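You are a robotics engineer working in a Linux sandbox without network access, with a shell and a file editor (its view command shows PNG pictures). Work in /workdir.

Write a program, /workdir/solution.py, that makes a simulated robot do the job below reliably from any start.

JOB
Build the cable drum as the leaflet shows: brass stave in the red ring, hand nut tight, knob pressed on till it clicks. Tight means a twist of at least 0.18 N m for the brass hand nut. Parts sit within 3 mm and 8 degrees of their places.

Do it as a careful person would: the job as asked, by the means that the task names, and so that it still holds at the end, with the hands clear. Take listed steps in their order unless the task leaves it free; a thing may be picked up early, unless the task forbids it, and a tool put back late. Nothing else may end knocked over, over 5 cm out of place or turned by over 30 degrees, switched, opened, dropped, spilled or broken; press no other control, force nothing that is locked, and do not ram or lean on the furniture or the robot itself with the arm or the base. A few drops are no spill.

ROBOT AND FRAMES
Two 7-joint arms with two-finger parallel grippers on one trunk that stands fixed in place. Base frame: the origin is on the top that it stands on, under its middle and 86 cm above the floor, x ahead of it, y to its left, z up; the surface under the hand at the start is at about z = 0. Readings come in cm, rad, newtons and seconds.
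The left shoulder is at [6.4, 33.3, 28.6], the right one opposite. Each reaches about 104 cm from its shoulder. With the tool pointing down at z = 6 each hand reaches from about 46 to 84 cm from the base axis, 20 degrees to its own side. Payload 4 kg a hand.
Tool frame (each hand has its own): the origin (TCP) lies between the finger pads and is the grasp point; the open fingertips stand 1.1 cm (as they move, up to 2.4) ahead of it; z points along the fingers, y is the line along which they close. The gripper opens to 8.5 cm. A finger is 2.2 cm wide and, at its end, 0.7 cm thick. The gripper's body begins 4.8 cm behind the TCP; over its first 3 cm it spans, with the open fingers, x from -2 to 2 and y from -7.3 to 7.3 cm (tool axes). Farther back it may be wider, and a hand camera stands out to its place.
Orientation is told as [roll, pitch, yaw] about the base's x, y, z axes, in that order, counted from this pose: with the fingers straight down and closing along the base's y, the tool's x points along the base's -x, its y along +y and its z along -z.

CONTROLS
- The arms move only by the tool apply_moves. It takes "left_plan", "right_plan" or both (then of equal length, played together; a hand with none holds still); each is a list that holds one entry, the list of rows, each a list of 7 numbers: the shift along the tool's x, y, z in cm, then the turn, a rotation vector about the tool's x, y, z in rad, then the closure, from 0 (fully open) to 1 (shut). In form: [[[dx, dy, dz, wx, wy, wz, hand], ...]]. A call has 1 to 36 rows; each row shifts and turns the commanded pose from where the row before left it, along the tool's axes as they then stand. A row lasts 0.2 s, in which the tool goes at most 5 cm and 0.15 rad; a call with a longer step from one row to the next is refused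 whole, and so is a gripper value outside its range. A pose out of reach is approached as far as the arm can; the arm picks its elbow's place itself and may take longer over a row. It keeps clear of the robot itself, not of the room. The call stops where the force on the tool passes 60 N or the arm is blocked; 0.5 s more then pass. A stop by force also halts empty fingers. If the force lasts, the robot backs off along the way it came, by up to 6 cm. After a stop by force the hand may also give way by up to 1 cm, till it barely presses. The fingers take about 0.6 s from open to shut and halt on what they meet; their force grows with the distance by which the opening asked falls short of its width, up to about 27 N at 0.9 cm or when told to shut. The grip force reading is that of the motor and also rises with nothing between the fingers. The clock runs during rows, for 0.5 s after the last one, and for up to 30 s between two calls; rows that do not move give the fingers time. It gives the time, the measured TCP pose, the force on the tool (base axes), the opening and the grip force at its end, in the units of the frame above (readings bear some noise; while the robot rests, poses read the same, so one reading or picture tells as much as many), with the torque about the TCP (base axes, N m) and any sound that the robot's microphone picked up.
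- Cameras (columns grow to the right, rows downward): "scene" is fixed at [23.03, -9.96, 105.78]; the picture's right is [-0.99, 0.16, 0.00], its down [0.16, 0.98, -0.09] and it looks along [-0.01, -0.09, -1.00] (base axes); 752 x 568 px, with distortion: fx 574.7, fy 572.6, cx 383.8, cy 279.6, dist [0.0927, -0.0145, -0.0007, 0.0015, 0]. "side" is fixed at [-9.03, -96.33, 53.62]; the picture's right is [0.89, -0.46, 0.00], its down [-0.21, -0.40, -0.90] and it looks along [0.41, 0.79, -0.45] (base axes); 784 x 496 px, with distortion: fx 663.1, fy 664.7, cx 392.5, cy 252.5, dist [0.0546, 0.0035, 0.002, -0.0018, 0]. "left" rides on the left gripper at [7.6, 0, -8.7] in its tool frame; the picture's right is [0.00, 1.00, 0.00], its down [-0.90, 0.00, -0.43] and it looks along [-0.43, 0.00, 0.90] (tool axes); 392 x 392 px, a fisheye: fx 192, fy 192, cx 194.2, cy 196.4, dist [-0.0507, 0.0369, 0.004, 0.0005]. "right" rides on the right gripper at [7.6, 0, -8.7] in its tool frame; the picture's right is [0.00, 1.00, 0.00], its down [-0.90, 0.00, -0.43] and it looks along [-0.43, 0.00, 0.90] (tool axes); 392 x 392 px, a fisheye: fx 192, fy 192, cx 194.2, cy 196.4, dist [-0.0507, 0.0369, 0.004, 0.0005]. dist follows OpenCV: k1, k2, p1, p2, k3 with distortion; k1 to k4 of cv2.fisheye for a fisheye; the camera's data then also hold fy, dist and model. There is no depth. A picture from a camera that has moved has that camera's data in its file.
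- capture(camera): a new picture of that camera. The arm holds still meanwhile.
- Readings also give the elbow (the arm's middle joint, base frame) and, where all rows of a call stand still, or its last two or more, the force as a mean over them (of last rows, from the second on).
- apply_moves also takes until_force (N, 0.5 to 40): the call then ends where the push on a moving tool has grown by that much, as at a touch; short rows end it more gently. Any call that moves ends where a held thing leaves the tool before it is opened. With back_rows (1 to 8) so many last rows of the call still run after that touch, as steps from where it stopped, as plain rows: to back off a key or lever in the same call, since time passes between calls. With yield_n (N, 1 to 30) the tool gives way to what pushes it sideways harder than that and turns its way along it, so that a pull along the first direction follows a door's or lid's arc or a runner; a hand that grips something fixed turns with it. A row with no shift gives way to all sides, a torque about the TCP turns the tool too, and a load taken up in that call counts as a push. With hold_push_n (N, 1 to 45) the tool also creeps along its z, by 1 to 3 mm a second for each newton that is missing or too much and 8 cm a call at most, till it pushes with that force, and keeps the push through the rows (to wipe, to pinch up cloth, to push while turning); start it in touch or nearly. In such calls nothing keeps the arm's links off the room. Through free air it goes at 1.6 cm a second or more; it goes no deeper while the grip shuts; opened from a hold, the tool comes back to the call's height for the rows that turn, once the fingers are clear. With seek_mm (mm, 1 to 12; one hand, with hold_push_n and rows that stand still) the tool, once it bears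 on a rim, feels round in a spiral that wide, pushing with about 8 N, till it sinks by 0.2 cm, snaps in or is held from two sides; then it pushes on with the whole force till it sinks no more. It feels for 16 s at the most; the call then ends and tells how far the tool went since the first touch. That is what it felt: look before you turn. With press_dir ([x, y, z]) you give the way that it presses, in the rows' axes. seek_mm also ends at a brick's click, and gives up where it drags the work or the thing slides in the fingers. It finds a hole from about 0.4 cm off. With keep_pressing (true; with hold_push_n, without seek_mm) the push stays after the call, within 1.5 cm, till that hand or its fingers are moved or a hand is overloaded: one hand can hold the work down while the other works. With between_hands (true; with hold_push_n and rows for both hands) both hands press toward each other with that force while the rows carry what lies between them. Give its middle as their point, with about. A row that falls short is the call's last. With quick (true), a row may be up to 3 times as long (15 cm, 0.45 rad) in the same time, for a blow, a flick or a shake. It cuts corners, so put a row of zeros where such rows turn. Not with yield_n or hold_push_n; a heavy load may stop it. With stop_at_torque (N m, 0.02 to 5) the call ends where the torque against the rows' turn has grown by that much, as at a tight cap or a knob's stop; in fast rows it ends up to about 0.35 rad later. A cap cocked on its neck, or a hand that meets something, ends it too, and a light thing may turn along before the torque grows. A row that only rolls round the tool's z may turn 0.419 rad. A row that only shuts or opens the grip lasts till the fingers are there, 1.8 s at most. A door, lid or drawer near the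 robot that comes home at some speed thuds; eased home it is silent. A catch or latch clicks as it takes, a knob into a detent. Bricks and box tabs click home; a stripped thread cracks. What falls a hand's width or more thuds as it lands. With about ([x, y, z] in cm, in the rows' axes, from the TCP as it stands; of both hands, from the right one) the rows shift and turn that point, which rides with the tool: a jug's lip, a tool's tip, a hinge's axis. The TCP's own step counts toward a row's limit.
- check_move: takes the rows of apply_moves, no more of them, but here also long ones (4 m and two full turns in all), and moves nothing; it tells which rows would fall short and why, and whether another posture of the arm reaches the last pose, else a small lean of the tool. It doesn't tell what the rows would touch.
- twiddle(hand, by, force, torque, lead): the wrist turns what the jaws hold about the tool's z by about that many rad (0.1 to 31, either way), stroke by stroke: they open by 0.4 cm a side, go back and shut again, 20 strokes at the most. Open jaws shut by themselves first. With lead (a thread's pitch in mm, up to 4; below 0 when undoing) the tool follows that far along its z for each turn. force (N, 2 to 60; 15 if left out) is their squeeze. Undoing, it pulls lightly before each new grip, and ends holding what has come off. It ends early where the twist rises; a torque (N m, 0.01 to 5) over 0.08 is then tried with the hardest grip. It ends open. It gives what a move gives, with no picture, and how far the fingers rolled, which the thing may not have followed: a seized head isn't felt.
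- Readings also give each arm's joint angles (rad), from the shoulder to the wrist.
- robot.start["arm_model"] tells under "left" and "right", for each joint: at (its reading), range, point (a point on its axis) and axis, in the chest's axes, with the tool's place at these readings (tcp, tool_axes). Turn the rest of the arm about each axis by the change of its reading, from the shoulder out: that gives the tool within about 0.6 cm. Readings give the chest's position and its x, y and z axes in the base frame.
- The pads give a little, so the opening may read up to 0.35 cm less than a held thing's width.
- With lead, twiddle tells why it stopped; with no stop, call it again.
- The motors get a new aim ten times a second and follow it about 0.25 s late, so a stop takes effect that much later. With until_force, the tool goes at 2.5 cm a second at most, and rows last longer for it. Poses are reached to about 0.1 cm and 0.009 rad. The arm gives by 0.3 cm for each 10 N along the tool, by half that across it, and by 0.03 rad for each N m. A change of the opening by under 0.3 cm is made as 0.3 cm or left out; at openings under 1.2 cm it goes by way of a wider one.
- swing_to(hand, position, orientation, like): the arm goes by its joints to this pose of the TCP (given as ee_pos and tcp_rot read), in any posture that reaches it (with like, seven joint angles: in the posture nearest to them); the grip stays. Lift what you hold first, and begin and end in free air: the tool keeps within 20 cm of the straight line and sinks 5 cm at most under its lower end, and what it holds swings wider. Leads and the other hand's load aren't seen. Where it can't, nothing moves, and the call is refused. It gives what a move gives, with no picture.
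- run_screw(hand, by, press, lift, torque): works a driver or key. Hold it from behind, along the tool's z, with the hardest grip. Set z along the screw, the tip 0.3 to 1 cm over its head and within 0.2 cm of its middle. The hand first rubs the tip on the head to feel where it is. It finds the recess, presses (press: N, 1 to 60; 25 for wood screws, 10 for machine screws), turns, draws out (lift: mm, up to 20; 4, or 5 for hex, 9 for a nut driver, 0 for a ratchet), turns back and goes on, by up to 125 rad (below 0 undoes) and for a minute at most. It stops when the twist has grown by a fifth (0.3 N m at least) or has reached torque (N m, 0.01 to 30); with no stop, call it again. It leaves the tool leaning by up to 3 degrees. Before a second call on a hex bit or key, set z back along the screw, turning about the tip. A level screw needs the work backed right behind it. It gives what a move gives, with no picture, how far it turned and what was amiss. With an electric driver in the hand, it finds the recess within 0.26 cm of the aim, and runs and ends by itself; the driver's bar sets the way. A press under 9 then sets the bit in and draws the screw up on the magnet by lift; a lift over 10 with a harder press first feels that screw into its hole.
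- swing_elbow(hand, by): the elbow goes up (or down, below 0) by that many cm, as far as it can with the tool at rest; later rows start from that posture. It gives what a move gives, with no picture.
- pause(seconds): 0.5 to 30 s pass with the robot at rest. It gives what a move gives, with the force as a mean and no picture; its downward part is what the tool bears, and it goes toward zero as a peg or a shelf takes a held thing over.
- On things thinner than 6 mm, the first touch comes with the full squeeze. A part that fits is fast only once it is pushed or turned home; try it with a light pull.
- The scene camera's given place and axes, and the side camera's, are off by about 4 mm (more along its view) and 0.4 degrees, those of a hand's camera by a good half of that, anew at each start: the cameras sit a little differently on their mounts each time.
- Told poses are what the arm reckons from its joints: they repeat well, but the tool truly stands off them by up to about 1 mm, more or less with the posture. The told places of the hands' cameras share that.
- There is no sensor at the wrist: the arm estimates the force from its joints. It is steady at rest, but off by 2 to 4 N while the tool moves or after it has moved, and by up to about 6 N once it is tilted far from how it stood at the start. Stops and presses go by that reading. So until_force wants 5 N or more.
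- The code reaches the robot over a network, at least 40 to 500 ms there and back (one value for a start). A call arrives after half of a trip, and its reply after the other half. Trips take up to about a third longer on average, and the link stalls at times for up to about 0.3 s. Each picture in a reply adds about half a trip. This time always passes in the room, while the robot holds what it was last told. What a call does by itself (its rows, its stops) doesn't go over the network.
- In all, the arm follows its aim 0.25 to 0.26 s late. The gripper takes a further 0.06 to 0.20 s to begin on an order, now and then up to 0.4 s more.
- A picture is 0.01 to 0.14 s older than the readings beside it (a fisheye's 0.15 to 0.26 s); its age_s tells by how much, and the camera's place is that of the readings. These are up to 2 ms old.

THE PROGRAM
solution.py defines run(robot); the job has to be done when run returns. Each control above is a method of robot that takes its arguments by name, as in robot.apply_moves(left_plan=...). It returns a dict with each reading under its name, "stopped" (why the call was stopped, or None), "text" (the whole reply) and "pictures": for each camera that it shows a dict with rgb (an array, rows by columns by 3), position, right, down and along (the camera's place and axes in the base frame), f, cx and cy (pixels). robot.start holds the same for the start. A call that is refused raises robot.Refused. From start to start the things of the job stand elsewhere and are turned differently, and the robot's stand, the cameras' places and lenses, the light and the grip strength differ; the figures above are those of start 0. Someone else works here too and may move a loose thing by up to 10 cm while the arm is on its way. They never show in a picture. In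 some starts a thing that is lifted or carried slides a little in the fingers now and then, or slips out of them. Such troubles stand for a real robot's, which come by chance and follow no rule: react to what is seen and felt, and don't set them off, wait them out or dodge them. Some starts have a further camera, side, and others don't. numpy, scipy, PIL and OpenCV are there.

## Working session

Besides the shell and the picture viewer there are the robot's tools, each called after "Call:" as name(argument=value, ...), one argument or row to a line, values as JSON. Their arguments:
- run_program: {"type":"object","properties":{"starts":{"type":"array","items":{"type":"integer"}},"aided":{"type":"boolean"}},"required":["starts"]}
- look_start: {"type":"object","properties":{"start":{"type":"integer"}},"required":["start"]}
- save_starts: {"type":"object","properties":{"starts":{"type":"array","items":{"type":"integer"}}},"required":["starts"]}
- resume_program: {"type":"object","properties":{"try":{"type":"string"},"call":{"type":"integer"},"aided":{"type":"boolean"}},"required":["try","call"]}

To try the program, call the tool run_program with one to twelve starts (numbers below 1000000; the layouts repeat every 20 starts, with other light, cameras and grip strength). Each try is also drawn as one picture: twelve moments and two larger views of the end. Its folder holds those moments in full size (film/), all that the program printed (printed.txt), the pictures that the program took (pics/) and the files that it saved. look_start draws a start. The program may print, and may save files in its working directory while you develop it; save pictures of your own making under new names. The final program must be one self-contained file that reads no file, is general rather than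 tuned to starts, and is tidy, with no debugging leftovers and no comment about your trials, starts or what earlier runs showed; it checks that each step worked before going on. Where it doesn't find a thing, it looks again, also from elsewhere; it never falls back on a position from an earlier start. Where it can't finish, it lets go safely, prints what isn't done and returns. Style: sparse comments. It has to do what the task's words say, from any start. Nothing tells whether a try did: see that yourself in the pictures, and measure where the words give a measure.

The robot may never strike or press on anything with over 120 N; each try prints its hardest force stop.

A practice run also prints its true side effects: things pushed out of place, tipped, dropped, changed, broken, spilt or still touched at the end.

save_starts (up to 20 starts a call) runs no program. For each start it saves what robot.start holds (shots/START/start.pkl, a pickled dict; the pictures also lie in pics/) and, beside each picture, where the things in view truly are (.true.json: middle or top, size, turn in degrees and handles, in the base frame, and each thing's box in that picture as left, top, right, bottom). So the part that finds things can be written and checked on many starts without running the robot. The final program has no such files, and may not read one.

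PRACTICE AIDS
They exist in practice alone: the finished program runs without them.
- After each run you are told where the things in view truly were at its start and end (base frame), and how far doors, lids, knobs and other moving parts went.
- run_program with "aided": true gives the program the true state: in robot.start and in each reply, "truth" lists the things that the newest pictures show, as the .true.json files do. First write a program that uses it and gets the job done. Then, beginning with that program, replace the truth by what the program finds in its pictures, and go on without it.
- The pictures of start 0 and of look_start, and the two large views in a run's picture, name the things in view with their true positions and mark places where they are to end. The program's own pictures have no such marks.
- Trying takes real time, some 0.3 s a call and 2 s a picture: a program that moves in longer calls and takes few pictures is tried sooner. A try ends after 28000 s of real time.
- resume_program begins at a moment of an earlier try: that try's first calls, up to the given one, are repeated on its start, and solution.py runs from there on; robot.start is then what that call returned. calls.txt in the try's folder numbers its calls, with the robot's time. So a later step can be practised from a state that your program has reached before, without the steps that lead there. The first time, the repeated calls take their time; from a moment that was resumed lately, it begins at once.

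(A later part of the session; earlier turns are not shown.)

View /workdir/w/m.png

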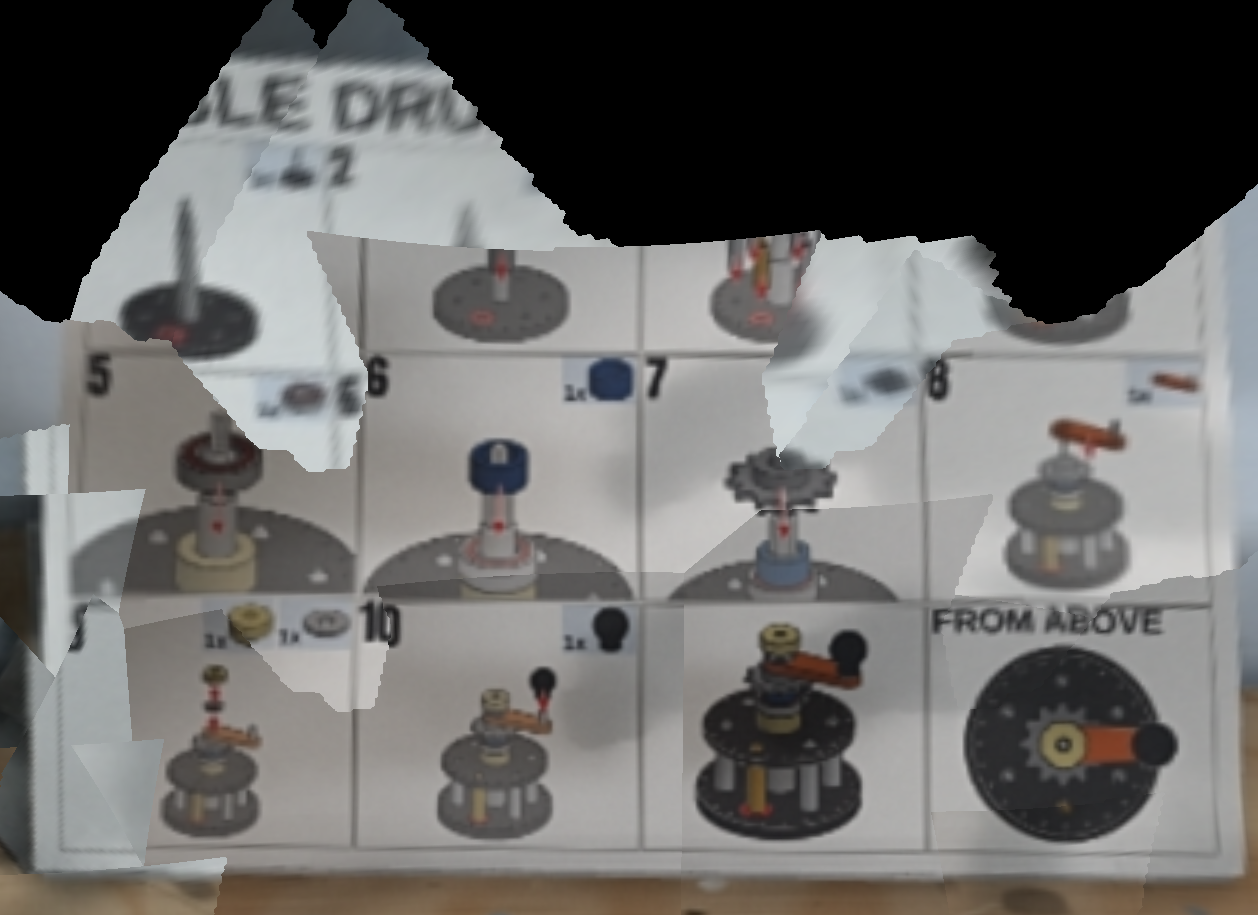

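```bash
cd /workdir && wc -l src/*.py && cat src/10_geom.py src/20_parts.py
```

```text
  354 src/10_geom.py
   56 src/20_parts.py
  231 src/30_vision.py
  195 src/40_find.py
  209 src/50_arm.py
  140 src/60_hand.py
   98 src/70_bench.py
  106 src/80_grip.py
 1389 total
"""Builds the cable drum of the leaflet. Lengths are in cm, angles in rad, poses 4x4 matrices."""
import copy
import itertools
from functools import cached_property, lru_cache, reduce

import cv2
import numpy as np
from scipy import ndimage
from scipy.sparse.csgraph import dijkstra
from scipy.spatial import cKDTree
from scipy.spatial.transform import Rotation

EX, EY, EZ = np.eye(3)
HANDS = ('left', 'right')


class Trouble(Exception):
    """A step did not work."""


# ---------------------------------------------------------------- geometry

def unit(v):
    return v / (np.linalg.norm(v, axis=-1, keepdims=True) + 1e-12)


def turn(vector):
    return Rotation.from_rotvec(vector).as_matrix()


def turn_vector(rot):
    return Rotation.from_matrix(rot).as_rotvec()


def frame(pos=(0, 0, 0), rot=np.eye(3)):
    pose = np.eye(4)
    pose[:3, :3], pose[:3, 3] = rot, pos
    return pose


def spin(angle):
    return frame(rot=turn(EZ * angle))


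def raised(pose, height):
    return frame(EZ * height) @ pose


def shifted(poses, shifts):
    poses = np.array(poses)
    poses[..., :3, 3] += shifts
    return poses


def inverse(pose):
    return frame(-pose[:3, 3] @ pose[:3, :3], pose[:3, :3].T)


def carry(pose, points):
    return points @ pose[:3, :3].T + pose[:3, 3]


def local(pose, points):
    return (points - pose[:3, 3]) @ pose[:3, :3]


def heading(pose):
    return np.arctan2(pose[1, 0], pose[0, 0])


def tilt(pose):
    return np.arccos(np.clip(pose[2, 2], -1, 1))


def wrap(angle, period=2 * np.pi):
    return (angle + period / 2) % period - period / 2


def polar(radius, angle):
    return np.stack([radius * np.cos(angle), radius * np.sin(angle)], -1)


def around(count, first=0.0):
    return first + np.arange(count) * 2 * np.pi / count


def swing(a, b):
    """The shortest turn that takes direction a to direction b."""
    axis = np.cross(a, b)
    if np.linalg.norm(axis) < 1e-9:
        axis = np.cross(a, EX if abs(a[0]) < 0.9 else EY)
    return turn(unit(axis) * np.arccos(np.clip(a @ b, -1, 1)))


def between(a, b, share):
    rot = a[:3, :3] @ turn(turn_vector(a[:3, :3].T @ b[:3, :3]) * share)
    return frame(a[:3, 3] + (b[:3, 3] - a[:3, 3]) * share, rot)


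def apart(a, b):
    return np.linalg.norm(a[:3, 3] - b[:3, 3]), np.linalg.norm(turn_vector(a[:3, :3].T @ b[:3, :3]))


# ---------------------------------------------------------------- shapes

class Outline:
    """A circle (given its radius) or a star-shaped polygon (given its corners, anticlockwise)."""

    def __init__(self, shape):
        self.round = np.isscalar(shape)
        if self.round:
            self.reach = shape
            angles = around(int(np.clip(shape * 28, 12, 72)))
            self.points, self.normals = polar(shape, angles), polar(1.0, angles)
            return
        corners = np.asarray(shape, float)
        sides = np.roll(corners, -1, 0) - corners
        lengths = np.linalg.norm(sides, axis=1)
        ends = np.cumsum(lengths)

        def walk(count):
            way = (np.arange(count) + 0.5) * ends[-1] / count
            i = np.searchsorted(ends, way)
            return corners[i] + sides[i] * (1 - (ends[i] - way) / lengths[i])[:, None], unit(sides[i])

        self.points, along = walk(6 * int(np.clip(ends[-1] / 1.3, 3, 16)))
        self.normals = along[:, ::-1] * (1, -1)
        bearings = np.arctan2(corners[:, 1], corners[:, 0])
        facing = ((around(720, -np.pi)[:, None] - bearings) % (2 * np.pi)).argmin(1)
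        outward = unit(sides[:, ::-1] * (1, -1))
        self.lines = np.column_stack([outward, (outward * corners).sum(1)])[facing]
        self.reach = np.linalg.norm(corners, axis=1).max()

    def depth(self, xy):
        x, y = xy[..., 0], xy[..., 1]
        inside = self.reach - np.hypot(x, y)
        if self.round:
            return inside
        line = self.lines[np.rint(np.arctan2(y, x) * 360 / np.pi + 360).astype(int) % 720]
        return np.minimum(line[..., 2] - line[..., 0] * x - line[..., 1] * y, inside)

    def grazed(self, eye):
        """Points at which a line of sight from eye touches the outline."""
        if self.round:
            distance = np.hypot(*eye)
            if distance <= self.reach:
                return np.zeros((0, 2))
            side = np.arccos(self.reach / distance)
            return polar(self.reach, np.arctan2(eye[1], eye[0]) + np.array([side, -side]))
        facing = ((eye - self.points) * self.normals).sum(1) > 0
        change = np.flatnonzero(facing != np.roll(facing, -1))
        return (self.points[change] + np.roll(self.points, -1, 0)[change]) / 2


def with_z(xy, z):
    return np.column_stack([xy, np.broadcast_to(z, len(xy))])


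def rim(outline, z, at=(0, 0)):
    return with_z(outline.points + at, z), with_z(outline.normals[:, ::-1] * (-1, 1), 0)


class Tube:
    """An upright prism with an optional bore."""

    def __init__(self, outer, z0, z1, stuff, bore=None, at=(0, 0)):
        self.outer, self.bore = Outline(outer), None if bore is None else Outline(bore)
        self.z0, self.z1, self.at, self.stuff = z0, z1, np.array(at, float), stuff

    def moved(self, shift):
        twin = copy.copy(self)
        twin.at, twin.z0, twin.z1 = self.at + shift[:2], self.z0 + shift[2], self.z1 + shift[2]
        return twin

    @property
    def rims(self):
        return [rim(o, z, self.at) for o in (self.outer, self.bore) if o for z in (self.z0, self.z1)]

    def silhouette(self, eye):
        heights = np.arange(self.z0 + 0.25, self.z1 - 0.2, 0.25)
        feet = self.outer.grazed(eye[:2] - self.at) + self.at
        points = with_z(np.repeat(feet, len(heights), 0), np.tile(heights, len(feet)))
        return points, np.broadcast_to(EZ, points.shape)

    def hides(self, points, ways):
        rise = np.where(np.abs(ways[:, 2]) < 1e-6, 1e-6, ways[:, 2])
        a, b = (self.z0 + 0.01 - points[:, 2]) / rise, (self.z1 - 0.01 - points[:, 2]) / rise
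        near, far = np.maximum(np.minimum(a, b), 0.0), np.minimum(np.maximum(a, b), 1.0)
        start, step = points[:, :2] - self.at, ways[:, :2]
        closest = -(start * step).sum(1) / ((step * step).sum(1) + 1e-9)
        span = self.outer.reach / (np.linalg.norm(step, axis=1) + 1e-9)
        offsets = np.array([0.0] if self.outer.round else [-1, -0.6, -0.3, 0, 0.3, 0.6, 1])
        shares = np.clip(closest[:, None] + span[:, None] * offsets, near[:, None], far[:, None])
        hit = (self.outer.depth(start[:, None] + step[:, None] * shares[..., None]) > 0.03).any(1)
        if self.bore:
            hit &= np.minimum(self.bore.depth(start + step * near[:, None]),
                              self.bore.depth(start + step * far[:, None])) < -0.03
        return hit & (near < far)

    def skin(self, pitch):
        line = np.arange(-self.outer.reach, self.outer.reach, pitch) + pitch / 2
        grid = np.stack(np.meshgrid(line, line), -1).reshape(-1, 2)
        keep = self.outer.depth(grid) > 0.08
        if self.bore:
            keep &= self.bore.depth(grid) < -0.08
        cap = grid[keep] + self.at
        yield with_z(cap, self.z1), np.tile(EZ, (len(cap), 1))
        yield with_z(cap, self.z0), np.tile(-EZ, (len(cap), 1))
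        for z in np.arange(self.z0 + 0.15, self.z1 - 0.05, pitch):
            yield with_z(self.outer.points + self.at, z), with_z(self.outer.normals, 0)

    def hull(self):
        return np.vstack([with_z(self.outer.points + self.at, z) for z in (self.z0, self.z1)])

    def distance(self, points):
        side = -self.outer.depth(points[..., :2] - self.at)
        end = np.maximum(self.z0 - points[..., 2], points[..., 2] - self.z1)
        return np.hypot(np.maximum(side, 0), np.maximum(end, 0)) + np.minimum(np.maximum(side, end), 0)


def directions(count):
    z = 1 - (2 * np.arange(count) + 1) / count
    return with_z(polar(np.sqrt(1 - z * z), np.arange(count) * 2.39996), z)


class Ball:
    rims = []

    def __init__(self, radius, centre, stuff):
        self.radius, self.centre, self.stuff = radius, np.array(centre, float), stuff

    def moved(self, shift):
        return Ball(self.radius, self.centre + shift, self.stuff)

    def silhouette(self, eye):
        sine = self.radius / np.linalg.norm(eye - self.centre)
        rot = swing(EZ, unit(eye - self.centre))
        ring = polar(1.0, around(40))
        points = with_z(ring * np.sqrt(1 - sine ** 2), sine) * self.radius
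        return points @ rot.T + self.centre, with_z(ring[:, ::-1] * (-1, 1), 0) @ rot.T

    def hides(self, points, ways):
        start = points - self.centre
        share = np.clip(-(start * ways).sum(1) / (ways * ways).sum(1), 0, 1)
        return np.linalg.norm(start + ways * share[:, None], axis=1) < self.radius - 0.03

    def skin(self, pitch):
        normals = directions(int(12 * (self.radius / pitch) ** 2))
        yield normals * self.radius + self.centre, normals

    def hull(self):
        return directions(120) * self.radius + self.centre

    def distance(self, points):
        return np.linalg.norm(points - self.centre, axis=-1) - self.radius


class Body:
    """Solids and printed outlines (shape, z, centre). A part's z axis is the one that ends up vertical."""

    def __init__(self, name, solids, marks=()):
        self.name, self.solids, self.marks = name, solids, list(marks)
        rims = [r for s in solids for r in s.rims] + [rim(Outline(r), z, at) for r, z, at in marks]
        self.rims = np.vstack([r[0] for r in rims]), np.vstack([r[1] for r in rims])
        self.hull = np.vstack([s.hull() for s in solids])
        self.middle = (self.hull.min(0) + self.hull.max(0)) / 2
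        self.height = self.hull[:, 2].max()
        self.reach = np.linalg.norm(self.hull - self.middle, axis=1).max()

    def joined(self, other, shift):
        marks = [(shape, z + shift[2], shift[:2] + at) for shape, z, at in other.marks]
        return Body(self.name, self.solids + [s.moved(shift) for s in other.solids], self.marks + marks)

    @cached_property
    def skin(self):
        """Points of the outer surface, their normals and what they are made of."""
        pieces = [(*piece, s.stuff) for s in self.solids for piece in s.skin(max(0.25, self.reach / 14))]
        points, normals = np.vstack([p[0] for p in pieces]), np.vstack([p[1] for p in pieces])
        stuffs = np.concatenate([np.full(len(p[0]), p[2]) for p in pieces])
        outer = self.distance(points + normals * 0.05) > 0
        return points[outer], normals[outer], stuffs[outer]

    def hides(self, points, eye):
        ways = eye - points
        return np.any([s.hides(points, ways) for s in self.solids], 0)

    def edges(self, eye):
        """Points and tangents of the edges that show from eye."""
        lines = [self.rims] + [s.silhouette(eye) for s in self.solids]
        points, tangents = np.vstack([l[0] for l in lines]), np.vstack([l[1] for l in lines])
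        seen = ~self.hides(points, eye)
        return points[seen], tangents[seen]

    def faces(self, eye):
        """The skin that shows from eye."""
        points, normals, stuffs = self.skin
        front = np.flatnonzero((unit(eye - points) * normals).sum(1) > 0.2)
        front = front[~self.hides(points[front], eye)]
        return points[front], normals[front], stuffs[front]

    def distance(self, points):
        return np.min([s.distance(points) for s in self.solids], 0)


class Thing:
    """A body where it stands. The arms keep margin farther away from it than from other things."""

    def __init__(self, body, pose, margin=0.0):
        self.body, self.pose, self.margin = body, pose, margin

    @property
    def middle(self):
        return carry(self.pose, self.body.middle)

    def distance(self, points):
        return self.body.distance(local(self.pose, points))

    def hides(self, points, eye):
        ways = unit(points - eye)
        near = np.linalg.norm(np.cross(ways, self.middle - eye), axis=1) < self.body.reach
        if near.any():
            near[near] = self.body.hides(local(self.pose, points[near]), local(self.pose, eye))
        return near


def clearance(things, centres, radii, limit=3.0, floor=0.0):
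    """The least gap between each set of balls and the floor or the things, up to limit."""
    points, radii = centres.reshape(-1, 3), np.broadcast_to(radii, centres.shape[:-1]).ravel()
    gaps = np.minimum(points[:, 2] - radii - floor, limit)
    if len(points):
        low, high = points.min(0) - radii.max() - limit, points.max(0) + radii.max() + limit
        squares = (points * points).sum(1)
    for thing in things if len(points) else ():
        middle, reach = thing.middle, thing.body.reach + thing.margin
        if (middle > low - reach).all() and (middle < high + reach).all():
            near = np.flatnonzero(squares - 2 * points @ middle + middle @ middle < (reach + radii + limit) ** 2)
            gaps[near] = np.minimum(gaps[near], thing.distance(points[near]) - radii[near] - thing.margin)
    return gaps.reshape(centres.shape[:-1]).min(-1)


def hexagon(across_flats):
    return polar(across_flats / np.sqrt(3), around(6, np.pi / 6))


def box(x0, x1, y0, y1, z0, z1, stuff=0):
    w, d = abs(x1 - x0) / 2, abs(y1 - y0) / 2
    return Tube([(w, d), (-w, d), (-w, -d), (w, -d)], z0, z1, stuff, at=((x0 + x1) / 2, (y0 + y1) / 2))


def rod(start, end, radius, margin=0.0):
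    body = Body('rod', [Tube(radius, 0, np.linalg.norm(np.subtract(end, start)), 0)])
    return Thing(body, frame(start, swing(EZ, unit(np.subtract(end, start)))), margin)


# ---------------------------------------------------------------- the parts

WOOD, BLACK, STEEL, DULL_STEEL, BRASS, DULL_BRASS, AMBER, ORANGE, RED, BLUE, PAPER = range(11)
LOOKS = np.array([  # tones of each stuff and their spread
    [(0.0, 0.17, 0.25), (0.5, 0.06, 0.09)], [(-0.9, 0.06, 0.04), (0.4, 0.08, 0.1)],
    [(-0.15, 0.02, 0.0), (0.6, 0.06, 0.07)], [(-0.4, 0.14, 0.2), (0.5, 0.1, 0.16)],
    [(-0.28, 0.08, 0.36), (0.5, 0.045, 0.07)], [(-0.8, 0.2, 0.5), (0.6, 0.08, 0.14)],
    [(-0.7, 0.36, 1.15), (0.5, 0.11, 0.35)], [(-0.4, 0.58, 0.53), (0.4, 0.11, 0.17)],
    [(-0.35, 0.6, 0.02), (0.45, 0.25, 0.1)], [(-0.55, -0.2, -0.32), (0.5, 0.13, 0.14)],
    [(0.4, 0.0, 0.0), (0.3, 0.05, 0.06)]], np.float32)
MIRRORING_BENCH = np.array([{STEEL: DULL_STEEL, BRASS: DULL_BRASS}.get(stuff, stuff) for stuff in range(len(LOOKS))])
HOLES = polar(4.2, around(6, -np.pi / 2))
CRANK_THROW = 6.0

BASE = Body('drum shaft', [
    Tube(6.5, 0, 1.2, BLACK), Tube(0.8, 1.2, 10.8, STEEL),
    Tube(hexagon(1.2), 10.8, 12.95, STEEL), Tube(0.39, 13.0, 14.7, STEEL)],
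    [(0.42, 1.2, at) for at in HOLES] + [(1.27, 1.2, HOLES[0])])
SLEEVE = Body('sleeve', [Tube(1.29, 0, 5.0, STEEL, 0.83)])
SILVER_STAVE, BRASS_STAVE = (
    Body(name, [Tube(0.7, 0.92, 5.88, stuff), Tube(0.32, 0.03, 0.92, stuff), Tube(0.32, 5.88, 6.77, stuff)])
    for name, stuff in (('silver stave', STEEL), ('brass stave', AMBER)))
FLANGE = Body('top flange', [Tube(6.0, 0.03, 0.67, BLACK, 0.83), Tube(1.7, 0.67, 2.18, BRASS, 0.82)],
              [(0.41, 0.67, at) for at in HOLES])
BEARING = Body('bearing', [Tube(1.73, 0, 1.0, STEEL, 1.46), Tube(1.46, 0, 1.0, RED, 1.07),
                           Tube(1.07, 0, 1.0, STEEL, 0.82)])
COLLAR = Body('collar', [Tube(1.28, 0.02, 1.38, BLUE, 0.83)])
TEETH = polar(np.tile([2.75, 2.75, 2.25, 2.13, 2.25], 12),
              (around(12)[:, None] + np.radians([-2, 2, 8, 15, 22])).ravel())
SPROCKET = Body('sprocket', [Tube(TEETH, 0, 0.45, STEEL, hexagon(1.28)), Tube(1.45, 0.45, 1.3, STEEL, hexagon(1.28))])
LEVER = np.vstack([polar(1.05, np.linspace(-1.52, 1.52, 9)) + (CRANK_THROW / 2, 0),
                   polar(1.38, np.linspace(1.52, 4.763, 11)) - (CRANK_THROW / 2, 0)])
CRANK = Body('crank arm', [Tube(LEVER, 0, 0.9, ORANGE, at=(CRANK_THROW / 2, 0)),
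                           Tube(0.38, 0.9, 2.9, STEEL, at=(CRANK_THROW, 0))], [(hexagon(1.28), 0.9, (0, 0))])
WASHER = Body('washer', [Tube(1.28, 0.02, 0.39, STEEL, 0.44)])
NUT = Body('hand nut', [Tube(1.57, 0.65, 1.6, BRASS, 0.42), Tube(0.9, 0, 0.65, BRASS, 0.42)])
KNOB = Body('knob', [Ball(1.5, (0, 0, 2.1), BLACK), Tube(0.84, 0, 0.9, BLACK, 0.4)])

# The trays' frames: under the washer's post and under the brass stave's hole.
SMALL_TRAY = Body('tray of small parts', [
    box(-14.5, 3.5, -10, 16, 0, 1), box(-9.4, -8.6, 11, 15, 1, 1.8), box(-3.4, -2.6, 11, 15, 1, 1.8),
    Tube(0.3, 1, 2.0, WOOD, at=(-11, 6)), Tube(0.8, 1, 1.8, WOOD), Tube(0.3, 1.8, 2.4, WOOD)])
STAVE_TRAY = Body('tray of staves', [
    box(-9, 9, -9.5, 16.5, 0, 1), box(-8, 8, -7.3, 1.3, 1, 2), Tube(0.75, 1, 2.2, WOOD, at=(0, 9.5))])
RACK = [(SILVER_STAVE if x or y else BRASS_STAVE, np.array((x, y, 1.1))) for y in (0, -6) for x in (0, -5.8, 5.8)]
FULL_RACK = reduce(lambda body, slot: body.joined(*slot), RACK, STAVE_TRAY)
FULL_POST = SMALL_TRAY.joined(WASHER, 1.8 * EZ)
TWO_ENDED = (SLEEVE, SILVER_STAVE, BRASS_STAVE, BEARING, COLLAR, WASHER)

# The leaflet's frame: the middle of its foot, x toward the wall. The sheet leans back along its own x.
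SHEET, SHEET_LEAN = Body('leaflet', [box(0, 29.7, -21, 21, -0.2, 0, PAPER)]), frame(rot=turn(-1.09 * EY))
KEEP_OUT = [Body(name, [box(*span)]) for name, span in (
    ('wall', (18, 40, -90, 90, 0, 120)), ('drawers', (3.5, 20, -12, 43, 34, 80)),
    ('shelf', (-11, 20, -12, 90, 76, 90)), ('tins and cups', (1.5, 20, 21, 80, 0, 19)))]
```

```bash
cd /workdir && cat src/30_vision.py src/40_find.py
```

```text
# ---------------------------------------------------------------- pictures

TOOL_DOWN = np.diag([-1.0, 1.0, -1.0])
MIX = np.array([[0.58, 0.58, 0.58], [1.4, -1.4, 0], [0.7, 0.7, -1.4]], np.float32)


def camera_pose(picture):
    u, _, v = np.linalg.svd(np.column_stack([picture['right'], picture['down'], picture['along']]))
    return frame(picture['position'], u @ v)


def sample(image, uv):
    flat = np.asarray(uv, np.float32).reshape(-1, 2)
    padded = np.zeros((len(flat) // 256 + 1, 256, 2), np.float32)
    padded.reshape(-1, 2)[:len(flat)] = flat
    values = cv2.remap(image, padded, None, cv2.INTER_LINEAR, borderMode=cv2.BORDER_REPLICATE)
    return values.reshape((-1,) + image.shape[2:])[:len(flat)].reshape(uv.shape[:-1] + image.shape[2:])


def likeness(tones, stuff):
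    """From 0 to 1, how much these tones look like the stuff."""
    return np.exp(-0.5 * (((tones - LOOKS[stuff, 0]) / LOOKS[stuff, 1]) ** 2).sum(-1))


class Mount:
    """Where a camera sits on what carries it."""

    def __init__(self, pose):
        self.pose = pose


class Shot:
    """A picture and where it was taken from. Groups of balls that stand in its way are blanked out."""

    def __init__(self, picture, mount, carrier=np.eye(4), blockers=()):
        self.mount, self.carrier = mount, carrier
        self.rgb = np.asarray(picture['rgb'], np.uint8)
        self.focal = np.array([picture['f'], picture.get('fy', picture['f'])])
        self.centre = np.array([picture['cx'], picture['cy']])
        self.fisheye = picture.get('model') == 'fisheye'
        self.dist = np.r_[picture.get('dist', []), np.zeros(5)]
        self.clear = np.zeros(self.rgb.shape[:2], np.uint8)
        self.clear[4:-4, 4:-4] = 1
        if self.fisheye:
            rows, columns = np.indices(self.clear.shape)
            self.clear[np.hypot(columns - self.centre[0], rows - self.centre[1]) > 1.06 * self.focal[0]] = 0
        for balls in blockers:
            self.blank(self.clear, (balls[:, None, :3] + (balls[:, None, 3:] + 0.08) * directions(24)).reshape(-1, 3))

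    def blank(self, mask, points):
        points = points[local(self.pose, points)[:, 2] > 0.5]
        if len(points) > 2:
            cv2.fillConvexPoly(mask, cv2.convexHull(np.rint(self.project(points)).astype(np.int32)), 0)

    def without(self, things):
        """The mask of the pixels that show none of the things."""
        mask = self.clear.copy()
        for thing in things:
            for solid in thing.body.solids:
                self.blank(mask, carry(thing.pose, solid.hull()))
        return cv2.erode(mask, None)

    @cached_property
    def tones(self):
        """Log brightness, red over green and green over blue, balanced on the wood of the bench."""
        red, green, blue = np.moveaxis(np.log(cv2.GaussianBlur(self.rgb.astype(np.float32), (0, 0), 0.7) + 4), 2, 0)
        tones = np.dstack([(red + green + blue) / 3, red - green, green - blue])
        wood = tones[((tones > (3.8, 0.08, 0.14)) & (tones < (5.5, 0.6, 0.8))).all(2) & (self.clear > 0)]
        return tones + np.float32(LOOKS[WOOD][0] - (np.median(wood, 0) if len(wood) > 500 else (4.8, 0.2, 0.3)))

    @cached_property
    def mixed(self):
        return self.rgb.astype(np.float32) @ MIX.T

    @cached_property
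    def grain(self):
        """The doubled direction of the edge at each pixel, as a vector that is shorter for faint edges."""
        smooth = cv2.GaussianBlur(self.mixed, (0, 0), 0.7)
        dx, dy = (cv2.Sobel(smooth, cv2.CV_32F, *order, scale=0.125) for order in ((1, 0), (0, 1)))
        xx, xy, yy = (dx * dx).sum(2), (dx * dy).sum(2), (dy * dy).sum(2)
        return np.dstack([xx - yy, 2 * xy]) * (self.clear / (xx + yy + 40))[..., None].astype(np.float32)

    @property
    def pose(self):
        return self.carrier @ self.mount.pose

    @property
    def eye(self):
        return self.pose[:3, 3]

    def project(self, points):
        x, y, z = np.moveaxis(local(self.pose, points), -1, 0)
        k = self.dist
        if self.fisheye:
            r = np.hypot(x, y) + 1e-9
            t = np.minimum(np.arctan2(r, z), 1.4)
            t2 = t * t
            scale = t * (1 + t2 * (k[0] + t2 * (k[1] + t2 * (k[2] + t2 * k[3])))) / r
            u, v = x * scale, y * scale
        else:
            z = np.maximum(z, 0.7 * np.hypot(x, y) + 1e-6)
            x, y = x / z, y / z
            r2 = x * x + y * y
            scale = 1 + r2 * (k[0] + r2 * (k[1] + r2 * k[4]))
            u = x * scale + 2 * k[2] * x * y + k[3] * (r2 + 2 * x * x)
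            v = y * scale + k[2] * (r2 + 2 * y * y) + 2 * k[3] * x * y
        return np.stack([u, v], -1) * self.focal + self.centre

    def slopes(self, points):
        """Pixels of the points and how they move per cm along each axis."""
        uv = self.project(points[:, None] + np.vstack([np.zeros(3), np.eye(3) * 0.01]))
        return uv[:, 0], (uv[:, 1:] - uv[:, :1]) * 100

    def shows(self, points, others=()):
        ok = sample(self.clear, self.project(points)) > 0
        for thing in others:
            ok &= ~thing.hides(points, self.eye)
        return ok

    def tones_at(self, points):
        return sample(self.tones, self.project(points))

    def outline(self, body, pose, others=()):
        """Visible edge points of a body: their places, pixels, image normals and slopes."""
        points, tangents = body.edges(local(pose, self.eye))
        points, tangents = carry(pose, points), tangents @ pose[:3, :3].T
        uv, slopes = self.slopes(points)
        along = np.einsum('ni,nij->nj', tangents, slopes)
        ok = self.shows(points, others) & (np.linalg.norm(along, axis=1) > 0.3 * np.abs(slopes).max((1, 2)))
        return points[ok], uv[ok], unit(along[ok, ::-1] * (1, -1)), slopes[ok]

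    def find_edges(self, uv, normals, reach):
        """How far along each normal the picture has an edge, and how strong that is."""
        steps = np.arange(-reach - 1.5, reach + 1.6, 0.5)
        line = uv[:, None] + normals[:, None] * steps[:, None]
        aside = normals[:, None, ::-1] * (0.8, -0.8)
        profile = sum(sample(self.mixed, line + k * aside) for k in (-1, 0, 1)) / 3
        change = np.linalg.norm(profile[:, 3:] - profile[:, :-3], axis=2) / 1.5
        steps = steps[2:-2] + 0.25
        steps = np.r_[steps[0] - 0.5, steps][1:change.shape[1] - 1]
        before, here, after = change[:, :-2], change[:, 1:-1], change[:, 2:]
        merit = np.sqrt(here) * np.exp(-0.7 * (steps / reach) ** 2) * ((here >= before) & (here > after))
        rows, best = np.arange(len(uv)), merit.argmax(1)
        a, b, c = before[rows, best], here[rows, best], after[rows, best]
        offset = steps[best] + 0.25 * np.clip((a - c) / np.minimum(a - 2 * b + c, -1e-6), -1, 1)
        return offset, b * (merit[rows, best] > 0)


class Fit(Thing):
    """support: the share of its count edge points that the pictures bear out. spread: how loose the pose is."""

    def __init__(self, body, pose, support, count, spread):
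        super().__init__(body, pose)
        self.support, self.count, self.spread = support, count, spread


FREE = np.array([3, 3, 3, 1, 1, 1])
FLAT = np.array([3, 3, 0.01, 1e-4, 1e-4, 1])


def fit(body, pose, shots, slack=FREE, reaches=(3, 2, 1.5, 1.5), others=(), axes=np.eye(3), mount=None):
    """Moves a body till its edges lie on those of the shots.

    slack is how far it is expected to shift along and turn about the axes. A mount is corrected along with it.
    """
    slack = np.r_[slack, [0.3] * 3 + [0.01] * 3 if mount else []]
    gone, support, count, spread = np.zeros(len(slack)), 0.0, 0, slack
    for reach in reaches:
        pivot = carry(pose, body.middle)
        rows, offsets, strengths = [], [], []
        for shot in shots:
            points, uv, normals, slopes = shot.outline(body, pose, others)
            if len(points) < 4:
                continue
            offset, strength = shot.find_edges(uv, normals, reach)
            pull = np.einsum('nij,nj->ni', slopes, normals)
            row = [pull @ axes, np.cross(points - pivot, pull) @ axes]
            if mount:
                rot = shot.pose[:3, :3] * (shot.mount is mount)
                row += [-pull @ rot, -np.cross(points - shot.eye, pull) @ rot]
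            rows.append(np.hstack(row))
            offsets.append(offset)
            strengths.append(strength)
        if not rows:
            break
        rows, offsets, strengths = np.vstack(rows), np.concatenate(offsets), np.concatenate(strengths)
        trust = np.clip((strengths - 2.5) / 9, 0, 1)
        step = np.zeros(len(slack))
        for width in np.geomspace(reach, max(0.3, reach / 5), 5):
            weights = trust / (1 + ((offsets - rows @ step) / width) ** 2) ** 2
            normal = rows.T @ (rows * weights[:, None]) + np.diag(slack ** -2.0)
            step = np.linalg.solve(normal, rows.T @ (weights * offsets) - gone / slack ** 2)
        gone += step
        pose = frame(pivot + axes @ step[:3], turn(axes @ step[3:6])) @ frame(-pivot) @ pose
        if mount:
            mount.pose = mount.pose @ frame(step[6:9], turn(step[9:]))
        support = np.mean(trust * np.exp(-((offsets - rows @ step) / 0.7) ** 2))
        count, spread = len(offsets), np.sqrt(np.diag(np.linalg.inv(normal)))
    return Fit(body, pose, support, count, spread)


def slide(body, pose, shots, shifts, others=()):
    """The best of the shifts (n, 3) for a body to lie along the edges of the shots, and how well it then does."""
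    total, count = np.zeros(len(shifts)), 30
    for shot in shots:
        _, uv, normals, slopes = (values[::1 + len(body.rims[0]) // 250] for values in shot.outline(body, pose, others))
        doubled = np.column_stack([normals[:, 0] ** 2 - normals[:, 1] ** 2, 2 * normals[:, 0] * normals[:, 1]])
        total += np.einsum('nsk,nk->s', sample(shot.grain, uv[:, None] + shifts @ slopes), doubled)
        count += len(uv)
    return frame(shifts[total.argmax()]) @ pose, total.max() / count


def window(across, pitch, heights=(0,)):
    line = np.arange(-round(across / pitch), round(across / pitch) + 1) * pitch
    return np.array(list(itertools.product(line, line, heights)))


def colouring(thing, shots, others=()):
    """From 0 to 1, how well the colours in the shots suit the thing."""
    total, count = 0.0, 1e-6
    for shot in shots:
        points, normals, stuffs = thing.body.faces(local(thing.pose, shot.eye))
        points, normals = carry(thing.pose, points), normals @ thing.pose[:3, :3].T
        ways = unit(shot.eye - points)
        facing = (ways * normals).sum(1)
        stuffs = np.where(2 * facing * normals[:, 2] < ways[:, 2], MIRRORING_BENCH[stuffs], stuffs)
        facing *= shot.shows(points, others)
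        total, count = total + facing @ likeness(shot.tones_at(points), stuffs), count + facing.sum()
    return total / count


# ---------------------------------------------------------------- finding things

def seen_as(shots, points, stuff, others=()):
    """How much each point looks like the stuff, on average over the shots that show it, and how many do."""
    flat = points.reshape(-1, 3)
    total, count = np.zeros((2, len(flat)))
    for shot in shots:
        shown = shot.shows(flat, others)
        total += shown * likeness(shot.tones_at(flat), stuff)
        count += shown
    return (total / (count + 0.3)).reshape(points.shape[:-1]), count.reshape(points.shape[:-1])


class Patch:
    """A grid of points over a stretch of the bench, with their tones in each shot."""

    def __init__(self, shots, origin, xs, ys, heights=(1, 2, 3, 5, 6, 8), pitch=0.3):
        self.shots, self.pitch, self.views = shots, pitch, []
        lines = np.arange(*xs, pitch), np.arange(*ys, pitch), heights
        self.grid = carry(origin, np.stack(np.meshgrid(*lines, indexing='ij'), -1))
        points = self.grid.reshape(-1, 3)
        for shot in shots:
            sharpness = shot.focal[0] / np.linalg.norm(points - shot.eye, axis=1)
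            index = np.flatnonzero(sharpness > 3)
            uv = shot.project(points[index]).astype(np.float32)
            self.views.append((index, uv, (sharpness[index] / 6) ** 2, sample(shot.tones, uv)))

    def spots(self, stuff, radius, top=9.0, others=()):
        """The places up to top that look most like a blot of the stuff with this radius, and how much."""
        total, count = np.zeros((2, self.grid.size // 3))
        for shot, (index, uv, weights, tones) in zip(self.shots, self.views):
            free = sample(shot.without(others), uv) > 0
            total[index] += weights * free * likeness(tones, stuff)
            count[index] += weights * np.where(free, 1, 0.3)
        like, size = (total / (count + 0.5)).reshape(self.grid.shape[:-1]), radius / self.pitch
        score = ndimage.gaussian_filter(like, (0.55 * size, 0.55 * size, 0))
        score -= 0.8 * ndimage.gaussian_filter(like, (1.3 * size, 1.3 * size, 0))
        score[self.grid[..., 2] > top] = -1
        width = 2 * int(0.7 * size) + 1
        peaks = score == ndimage.maximum_filter(score, (width, width, 5))
        order = np.argsort(-score[peaks])[:40]
        return self.grid[peaks][order], score[peaks][order]


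def best_views(shots, point, radius, others, count=4):
    ring = point + with_z(polar(radius, around(8)), 0.5)
    worth = [shot.shows(ring, others).mean() ** 2 * shot.focal[0] / np.linalg.norm(shot.eye - point) for shot in shots]
    return [shots[i] for i in np.argsort(worth)[::-1][:count] if worth[i] > max(1.5, 0.4 * max(worth))]


def turned(body, pose, rot):
    """The pose after a turn about the body's own axes through its middle."""
    return pose @ frame(body.middle, rot) @ frame(-body.middle)


def lowest(body, pose):
    return carry(pose, body.hull)[:, 2].min()


def attitudes(body):
    """Turns to try first, and further turns to try on the best of them."""
    if body is CRANK:
        return ([turn(EZ * yaw) for yaw in around(36)],
                [turn(EZ * yaw) @ turn(EY * pitch) @ turn(EX * roll)
                 for yaw in (0, np.pi) for pitch in (-0.2, 0, 0.2) for roll in around(16)])
    tilts = np.radians({FLANGE: (0, 6, 12, 20, 165), KNOB: (0, 30, 60, 90, 105, 125, 150),
                        SPROCKET: (0, 15, 30, 160, 180)}.get(body, (0, 20, 40, 65, 90)))
    first = [turn(EZ * yaw) @ turn(EY * lean) @ turn(-EZ * yaw) for lean in tilts
             for yaw in around(1 + int(np.sqrt(np.sin(lean)) * (9 + 4 * body.reach)))]
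    if body is SPROCKET:
        first += [turn(EZ * yaw) for yaw in (0.13, 0.26, 0.39)]
    further = {FLANGE: around(96)[:16], SPROCKET: around(72)[:12]}.get(body, (0,))
    return first, [turn(EZ * yaw) for yaw in further] + [turn(EX * np.pi)] * (body is NUT)


def merit(found, shots, others):
    """From 0 to 1, how well edges and colours bear out a fit, and how well it rests on something and in nothing."""
    lines = max(slide(found.body, found.pose, shots, np.zeros((1, 3)), others)[1], 0)
    points = carry(found.pose, found.body.skin[0])
    gap = clearance(others, points, np.zeros(len(points)))
    return np.sqrt(found.support * lines * colouring(found, shots, others)) / (1 + (gap / 0.7) ** 4)


LEVELS = np.array([0, 1, 1.2, 1.8, 2, 6.9])
STEADY_TILTS = {KNOB: (0, 104), NUT: (0, 90, 180), SPROCKET: (0, 180), CRANK: (0,), FLANGE: (0,)}


def settle(body, pose, shots, others):
    """The fit and its merit, lying steadily on a level face unless the shots speak against that."""
    fits = [(fit(body, pose, shots, others=others), 0.88)]
    pose = fits[0][0].pose
    steady = min(np.radians(STEADY_TILTS.get(body, (0, 90, 180))), key=lambda angle: abs(angle - tilt(pose)))
    if abs(steady - tilt(pose)) < 0.35:
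        axis = np.r_[unit(pose[:2, 2]) * np.sin(steady), np.cos(steady)]
        pose = turned(body, pose, swing(EZ, axis @ pose[:3, :3]))
        gaps = LEVELS - lowest(body, pose)
        fits += [(fit(body, raised(pose, gap), shots, FLAT, others=others), 1.0) for gap in sorted(gaps, key=abs)[:2]]
    return max(((found, weight * merit(found, shots, others)) for found, weight in fits), key=lambda pair: pair[1])


def recognise(body, spot, shots, others):
    """The fit near the spot in which the body best suits the shots, and its merit."""
    first, further = attitudes(body)
    near = [thing for thing in others if thing.distance(spot) < 9]

    def best_of(poses, shifts):
        guesses = sorted((slide(body, pose, shots[:3], shifts, near) for pose in poses), key=lambda guess: -guess[1])
        return [settle(body, pose, shots, near) for pose, _ in guesses[:3]]

    poses = [frame(spot, rot) @ frame(-body.middle) for rot in first]
    level, heights = (6.9, (0,)) if spot[2] > 7 else (1.8, (-1.8, -1.3, -0.8, 0))
    fits = best_of([raised(pose, level - lowest(body, pose)) for pose in poses],
                   window(0.8 + 0.25 * body.reach, 0.25, heights))
    if len(further) > 1:
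        pose = max(fits, key=lambda pair: pair[1])[0].pose
        fits += best_of([turned(body, pose, rot) for rot in further], window(0.4, 0.2, (-0.5, 0, 0.5)))
    return max(fits, key=lambda pair: pair[1])


SURE, PLAUSIBLE = 0.4, 0.27
TELLTALES = {  # the stuff, radius and greatest height of the blot by which a part is noticed
    FLANGE: (BLACK, 5.5, 2), CRANK: (ORANGE, 2.5, 3), COLLAR: (BLUE, 1.3, 3), BEARING: (RED, 1.8, 3),
    NUT: (BRASS, 1.6, 3), KNOB: (BLACK, 1.5, 3), SPROCKET: (STEEL, 2.4, 3), WASHER: (STEEL, 1.3, 3),
    SLEEVE: (STEEL, 1.5, 6), BRASS_STAVE: (AMBER, 1.2, 3), SILVER_STAVE: (STEEL, 1.2, 3)}


def find_part(body, patch, others):
    """The part and its merit, wherever on the patch it lies free of the other things."""
    masked = [thing for thing in others if thing.body not in (SMALL_TRAY, STAVE_TRAY)]
    best = None, 0.0
    for spot in patch.spots(*TELLTALES[body], masked)[0][:6]:
        shots = best_views(patch.shots, spot, TELLTALES[body][1], others)
        if shots:
            best = max(best, recognise(body, spot, shots, others), key=lambda pair: pair[1])
        if best[1] > SURE:
            break
    return best


def find_tray(body, spots, shots, others):
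    """The tray whose frame stands under one of the spots, with what belongs on it."""
    for spot in spots:
        views = best_views(shots, spot, 8, others)
        guesses = [slide(body, frame(spot * (1, 1, 0)) @ spin(yaw), views[:3], window(0.75, 0.25), others)
                   for yaw in around(120)]
        found = fit(body, max(guesses, key=lambda guess: guess[1])[0], views, FLAT, (4, 3, 2, 1.5), others)
        if found.support > 0.36:
            return found
    return None


def find_base(shots):
    """The black disc that has a red ring on its circle of holes."""
    angles, best = around(72), (0.02, None)
    centres, scores = Patch(shots, np.eye(4), (0, 85), (-65, 65), [1.2], 0.8).spots(BLACK, 6.5)
    for centre, score in zip(centres[:8], scores):
        red = seen_as(shots, centre + with_z(polar(4.2, angles), 0)[:, None] + with_z(polar(0.8, around(8)), 0), RED)[0]
        red = ndimage.gaussian_filter1d(red.mean(1), 1.5, mode='wrap')
        if score * np.ptp(red) > best[0]:
            best = score * np.ptp(red), frame(centre * (1, 1, 0)) @ spin(angles[red.argmax()] + np.pi / 2)
    if best[1] is None:
        return None
    pose = max((slide(BASE, best[1] @ spin(a), shots, window(2.2, 0.2)) for a in np.linspace(-0.4, 0.4, 11)),
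               key=lambda guess: guess[1])[0]
    return fit(BASE, pose, shots, FLAT, (4, 3, 2, 2))


def find_leaflet(shots, near):
    """The frame of the leaflet that faces the point near."""
    def lattice(xs, ys):
        return with_z(np.array(list(itertools.product(xs, ys))), 0)

    paper = carry(SHEET_LEAN, lattice((0.8, 4, 9, 15), np.linspace(-19.5, 19.5, 9)))
    wood = np.vstack([lattice((-1, -3), np.linspace(-19.5, 19.5, 9)), lattice((1, 4), (-24, -22, 22, 24))])

    def best_of(poses):
        turned = np.swapaxes(poses[:, :3, :3], 1, 2)
        score = 0
        for points, sign in ((paper, 1), (wood, -1)):
            points = points @ turned + poses[:, None, :3, 3]
            score = score + sign * (seen_as(shots, points, PAPER)[0] - seen_as(shots, points, WOOD)[0]).mean(1)
        return poses[score.argmax()], score.max()

    def refined(pose):
        for step in (1.2, 0.4):
            pose, score = best_of(np.array([pose @ frame((x * step, y * step * 1.5, 0)) @ spin(a * step * 0.03)
                                            for x, y, a in itertools.product(range(-3, 4), repeat=3)]))
        return pose, score

    shifts = np.array([frame((x, y, 0)) for x in np.arange(9, 40, 1.5) for y in np.arange(-40, 41, 4.0)])
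    guesses = sorted((best_of(frame(near * (1, 1, 0)) @ spin(a) @ shifts) for a in around(45)), key=lambda g: -g[1])
    pose, score = max((refined(guess) for guess, _ in guesses[:5]), key=lambda g: g[1])
    return pose if score > 0.5 else None
```

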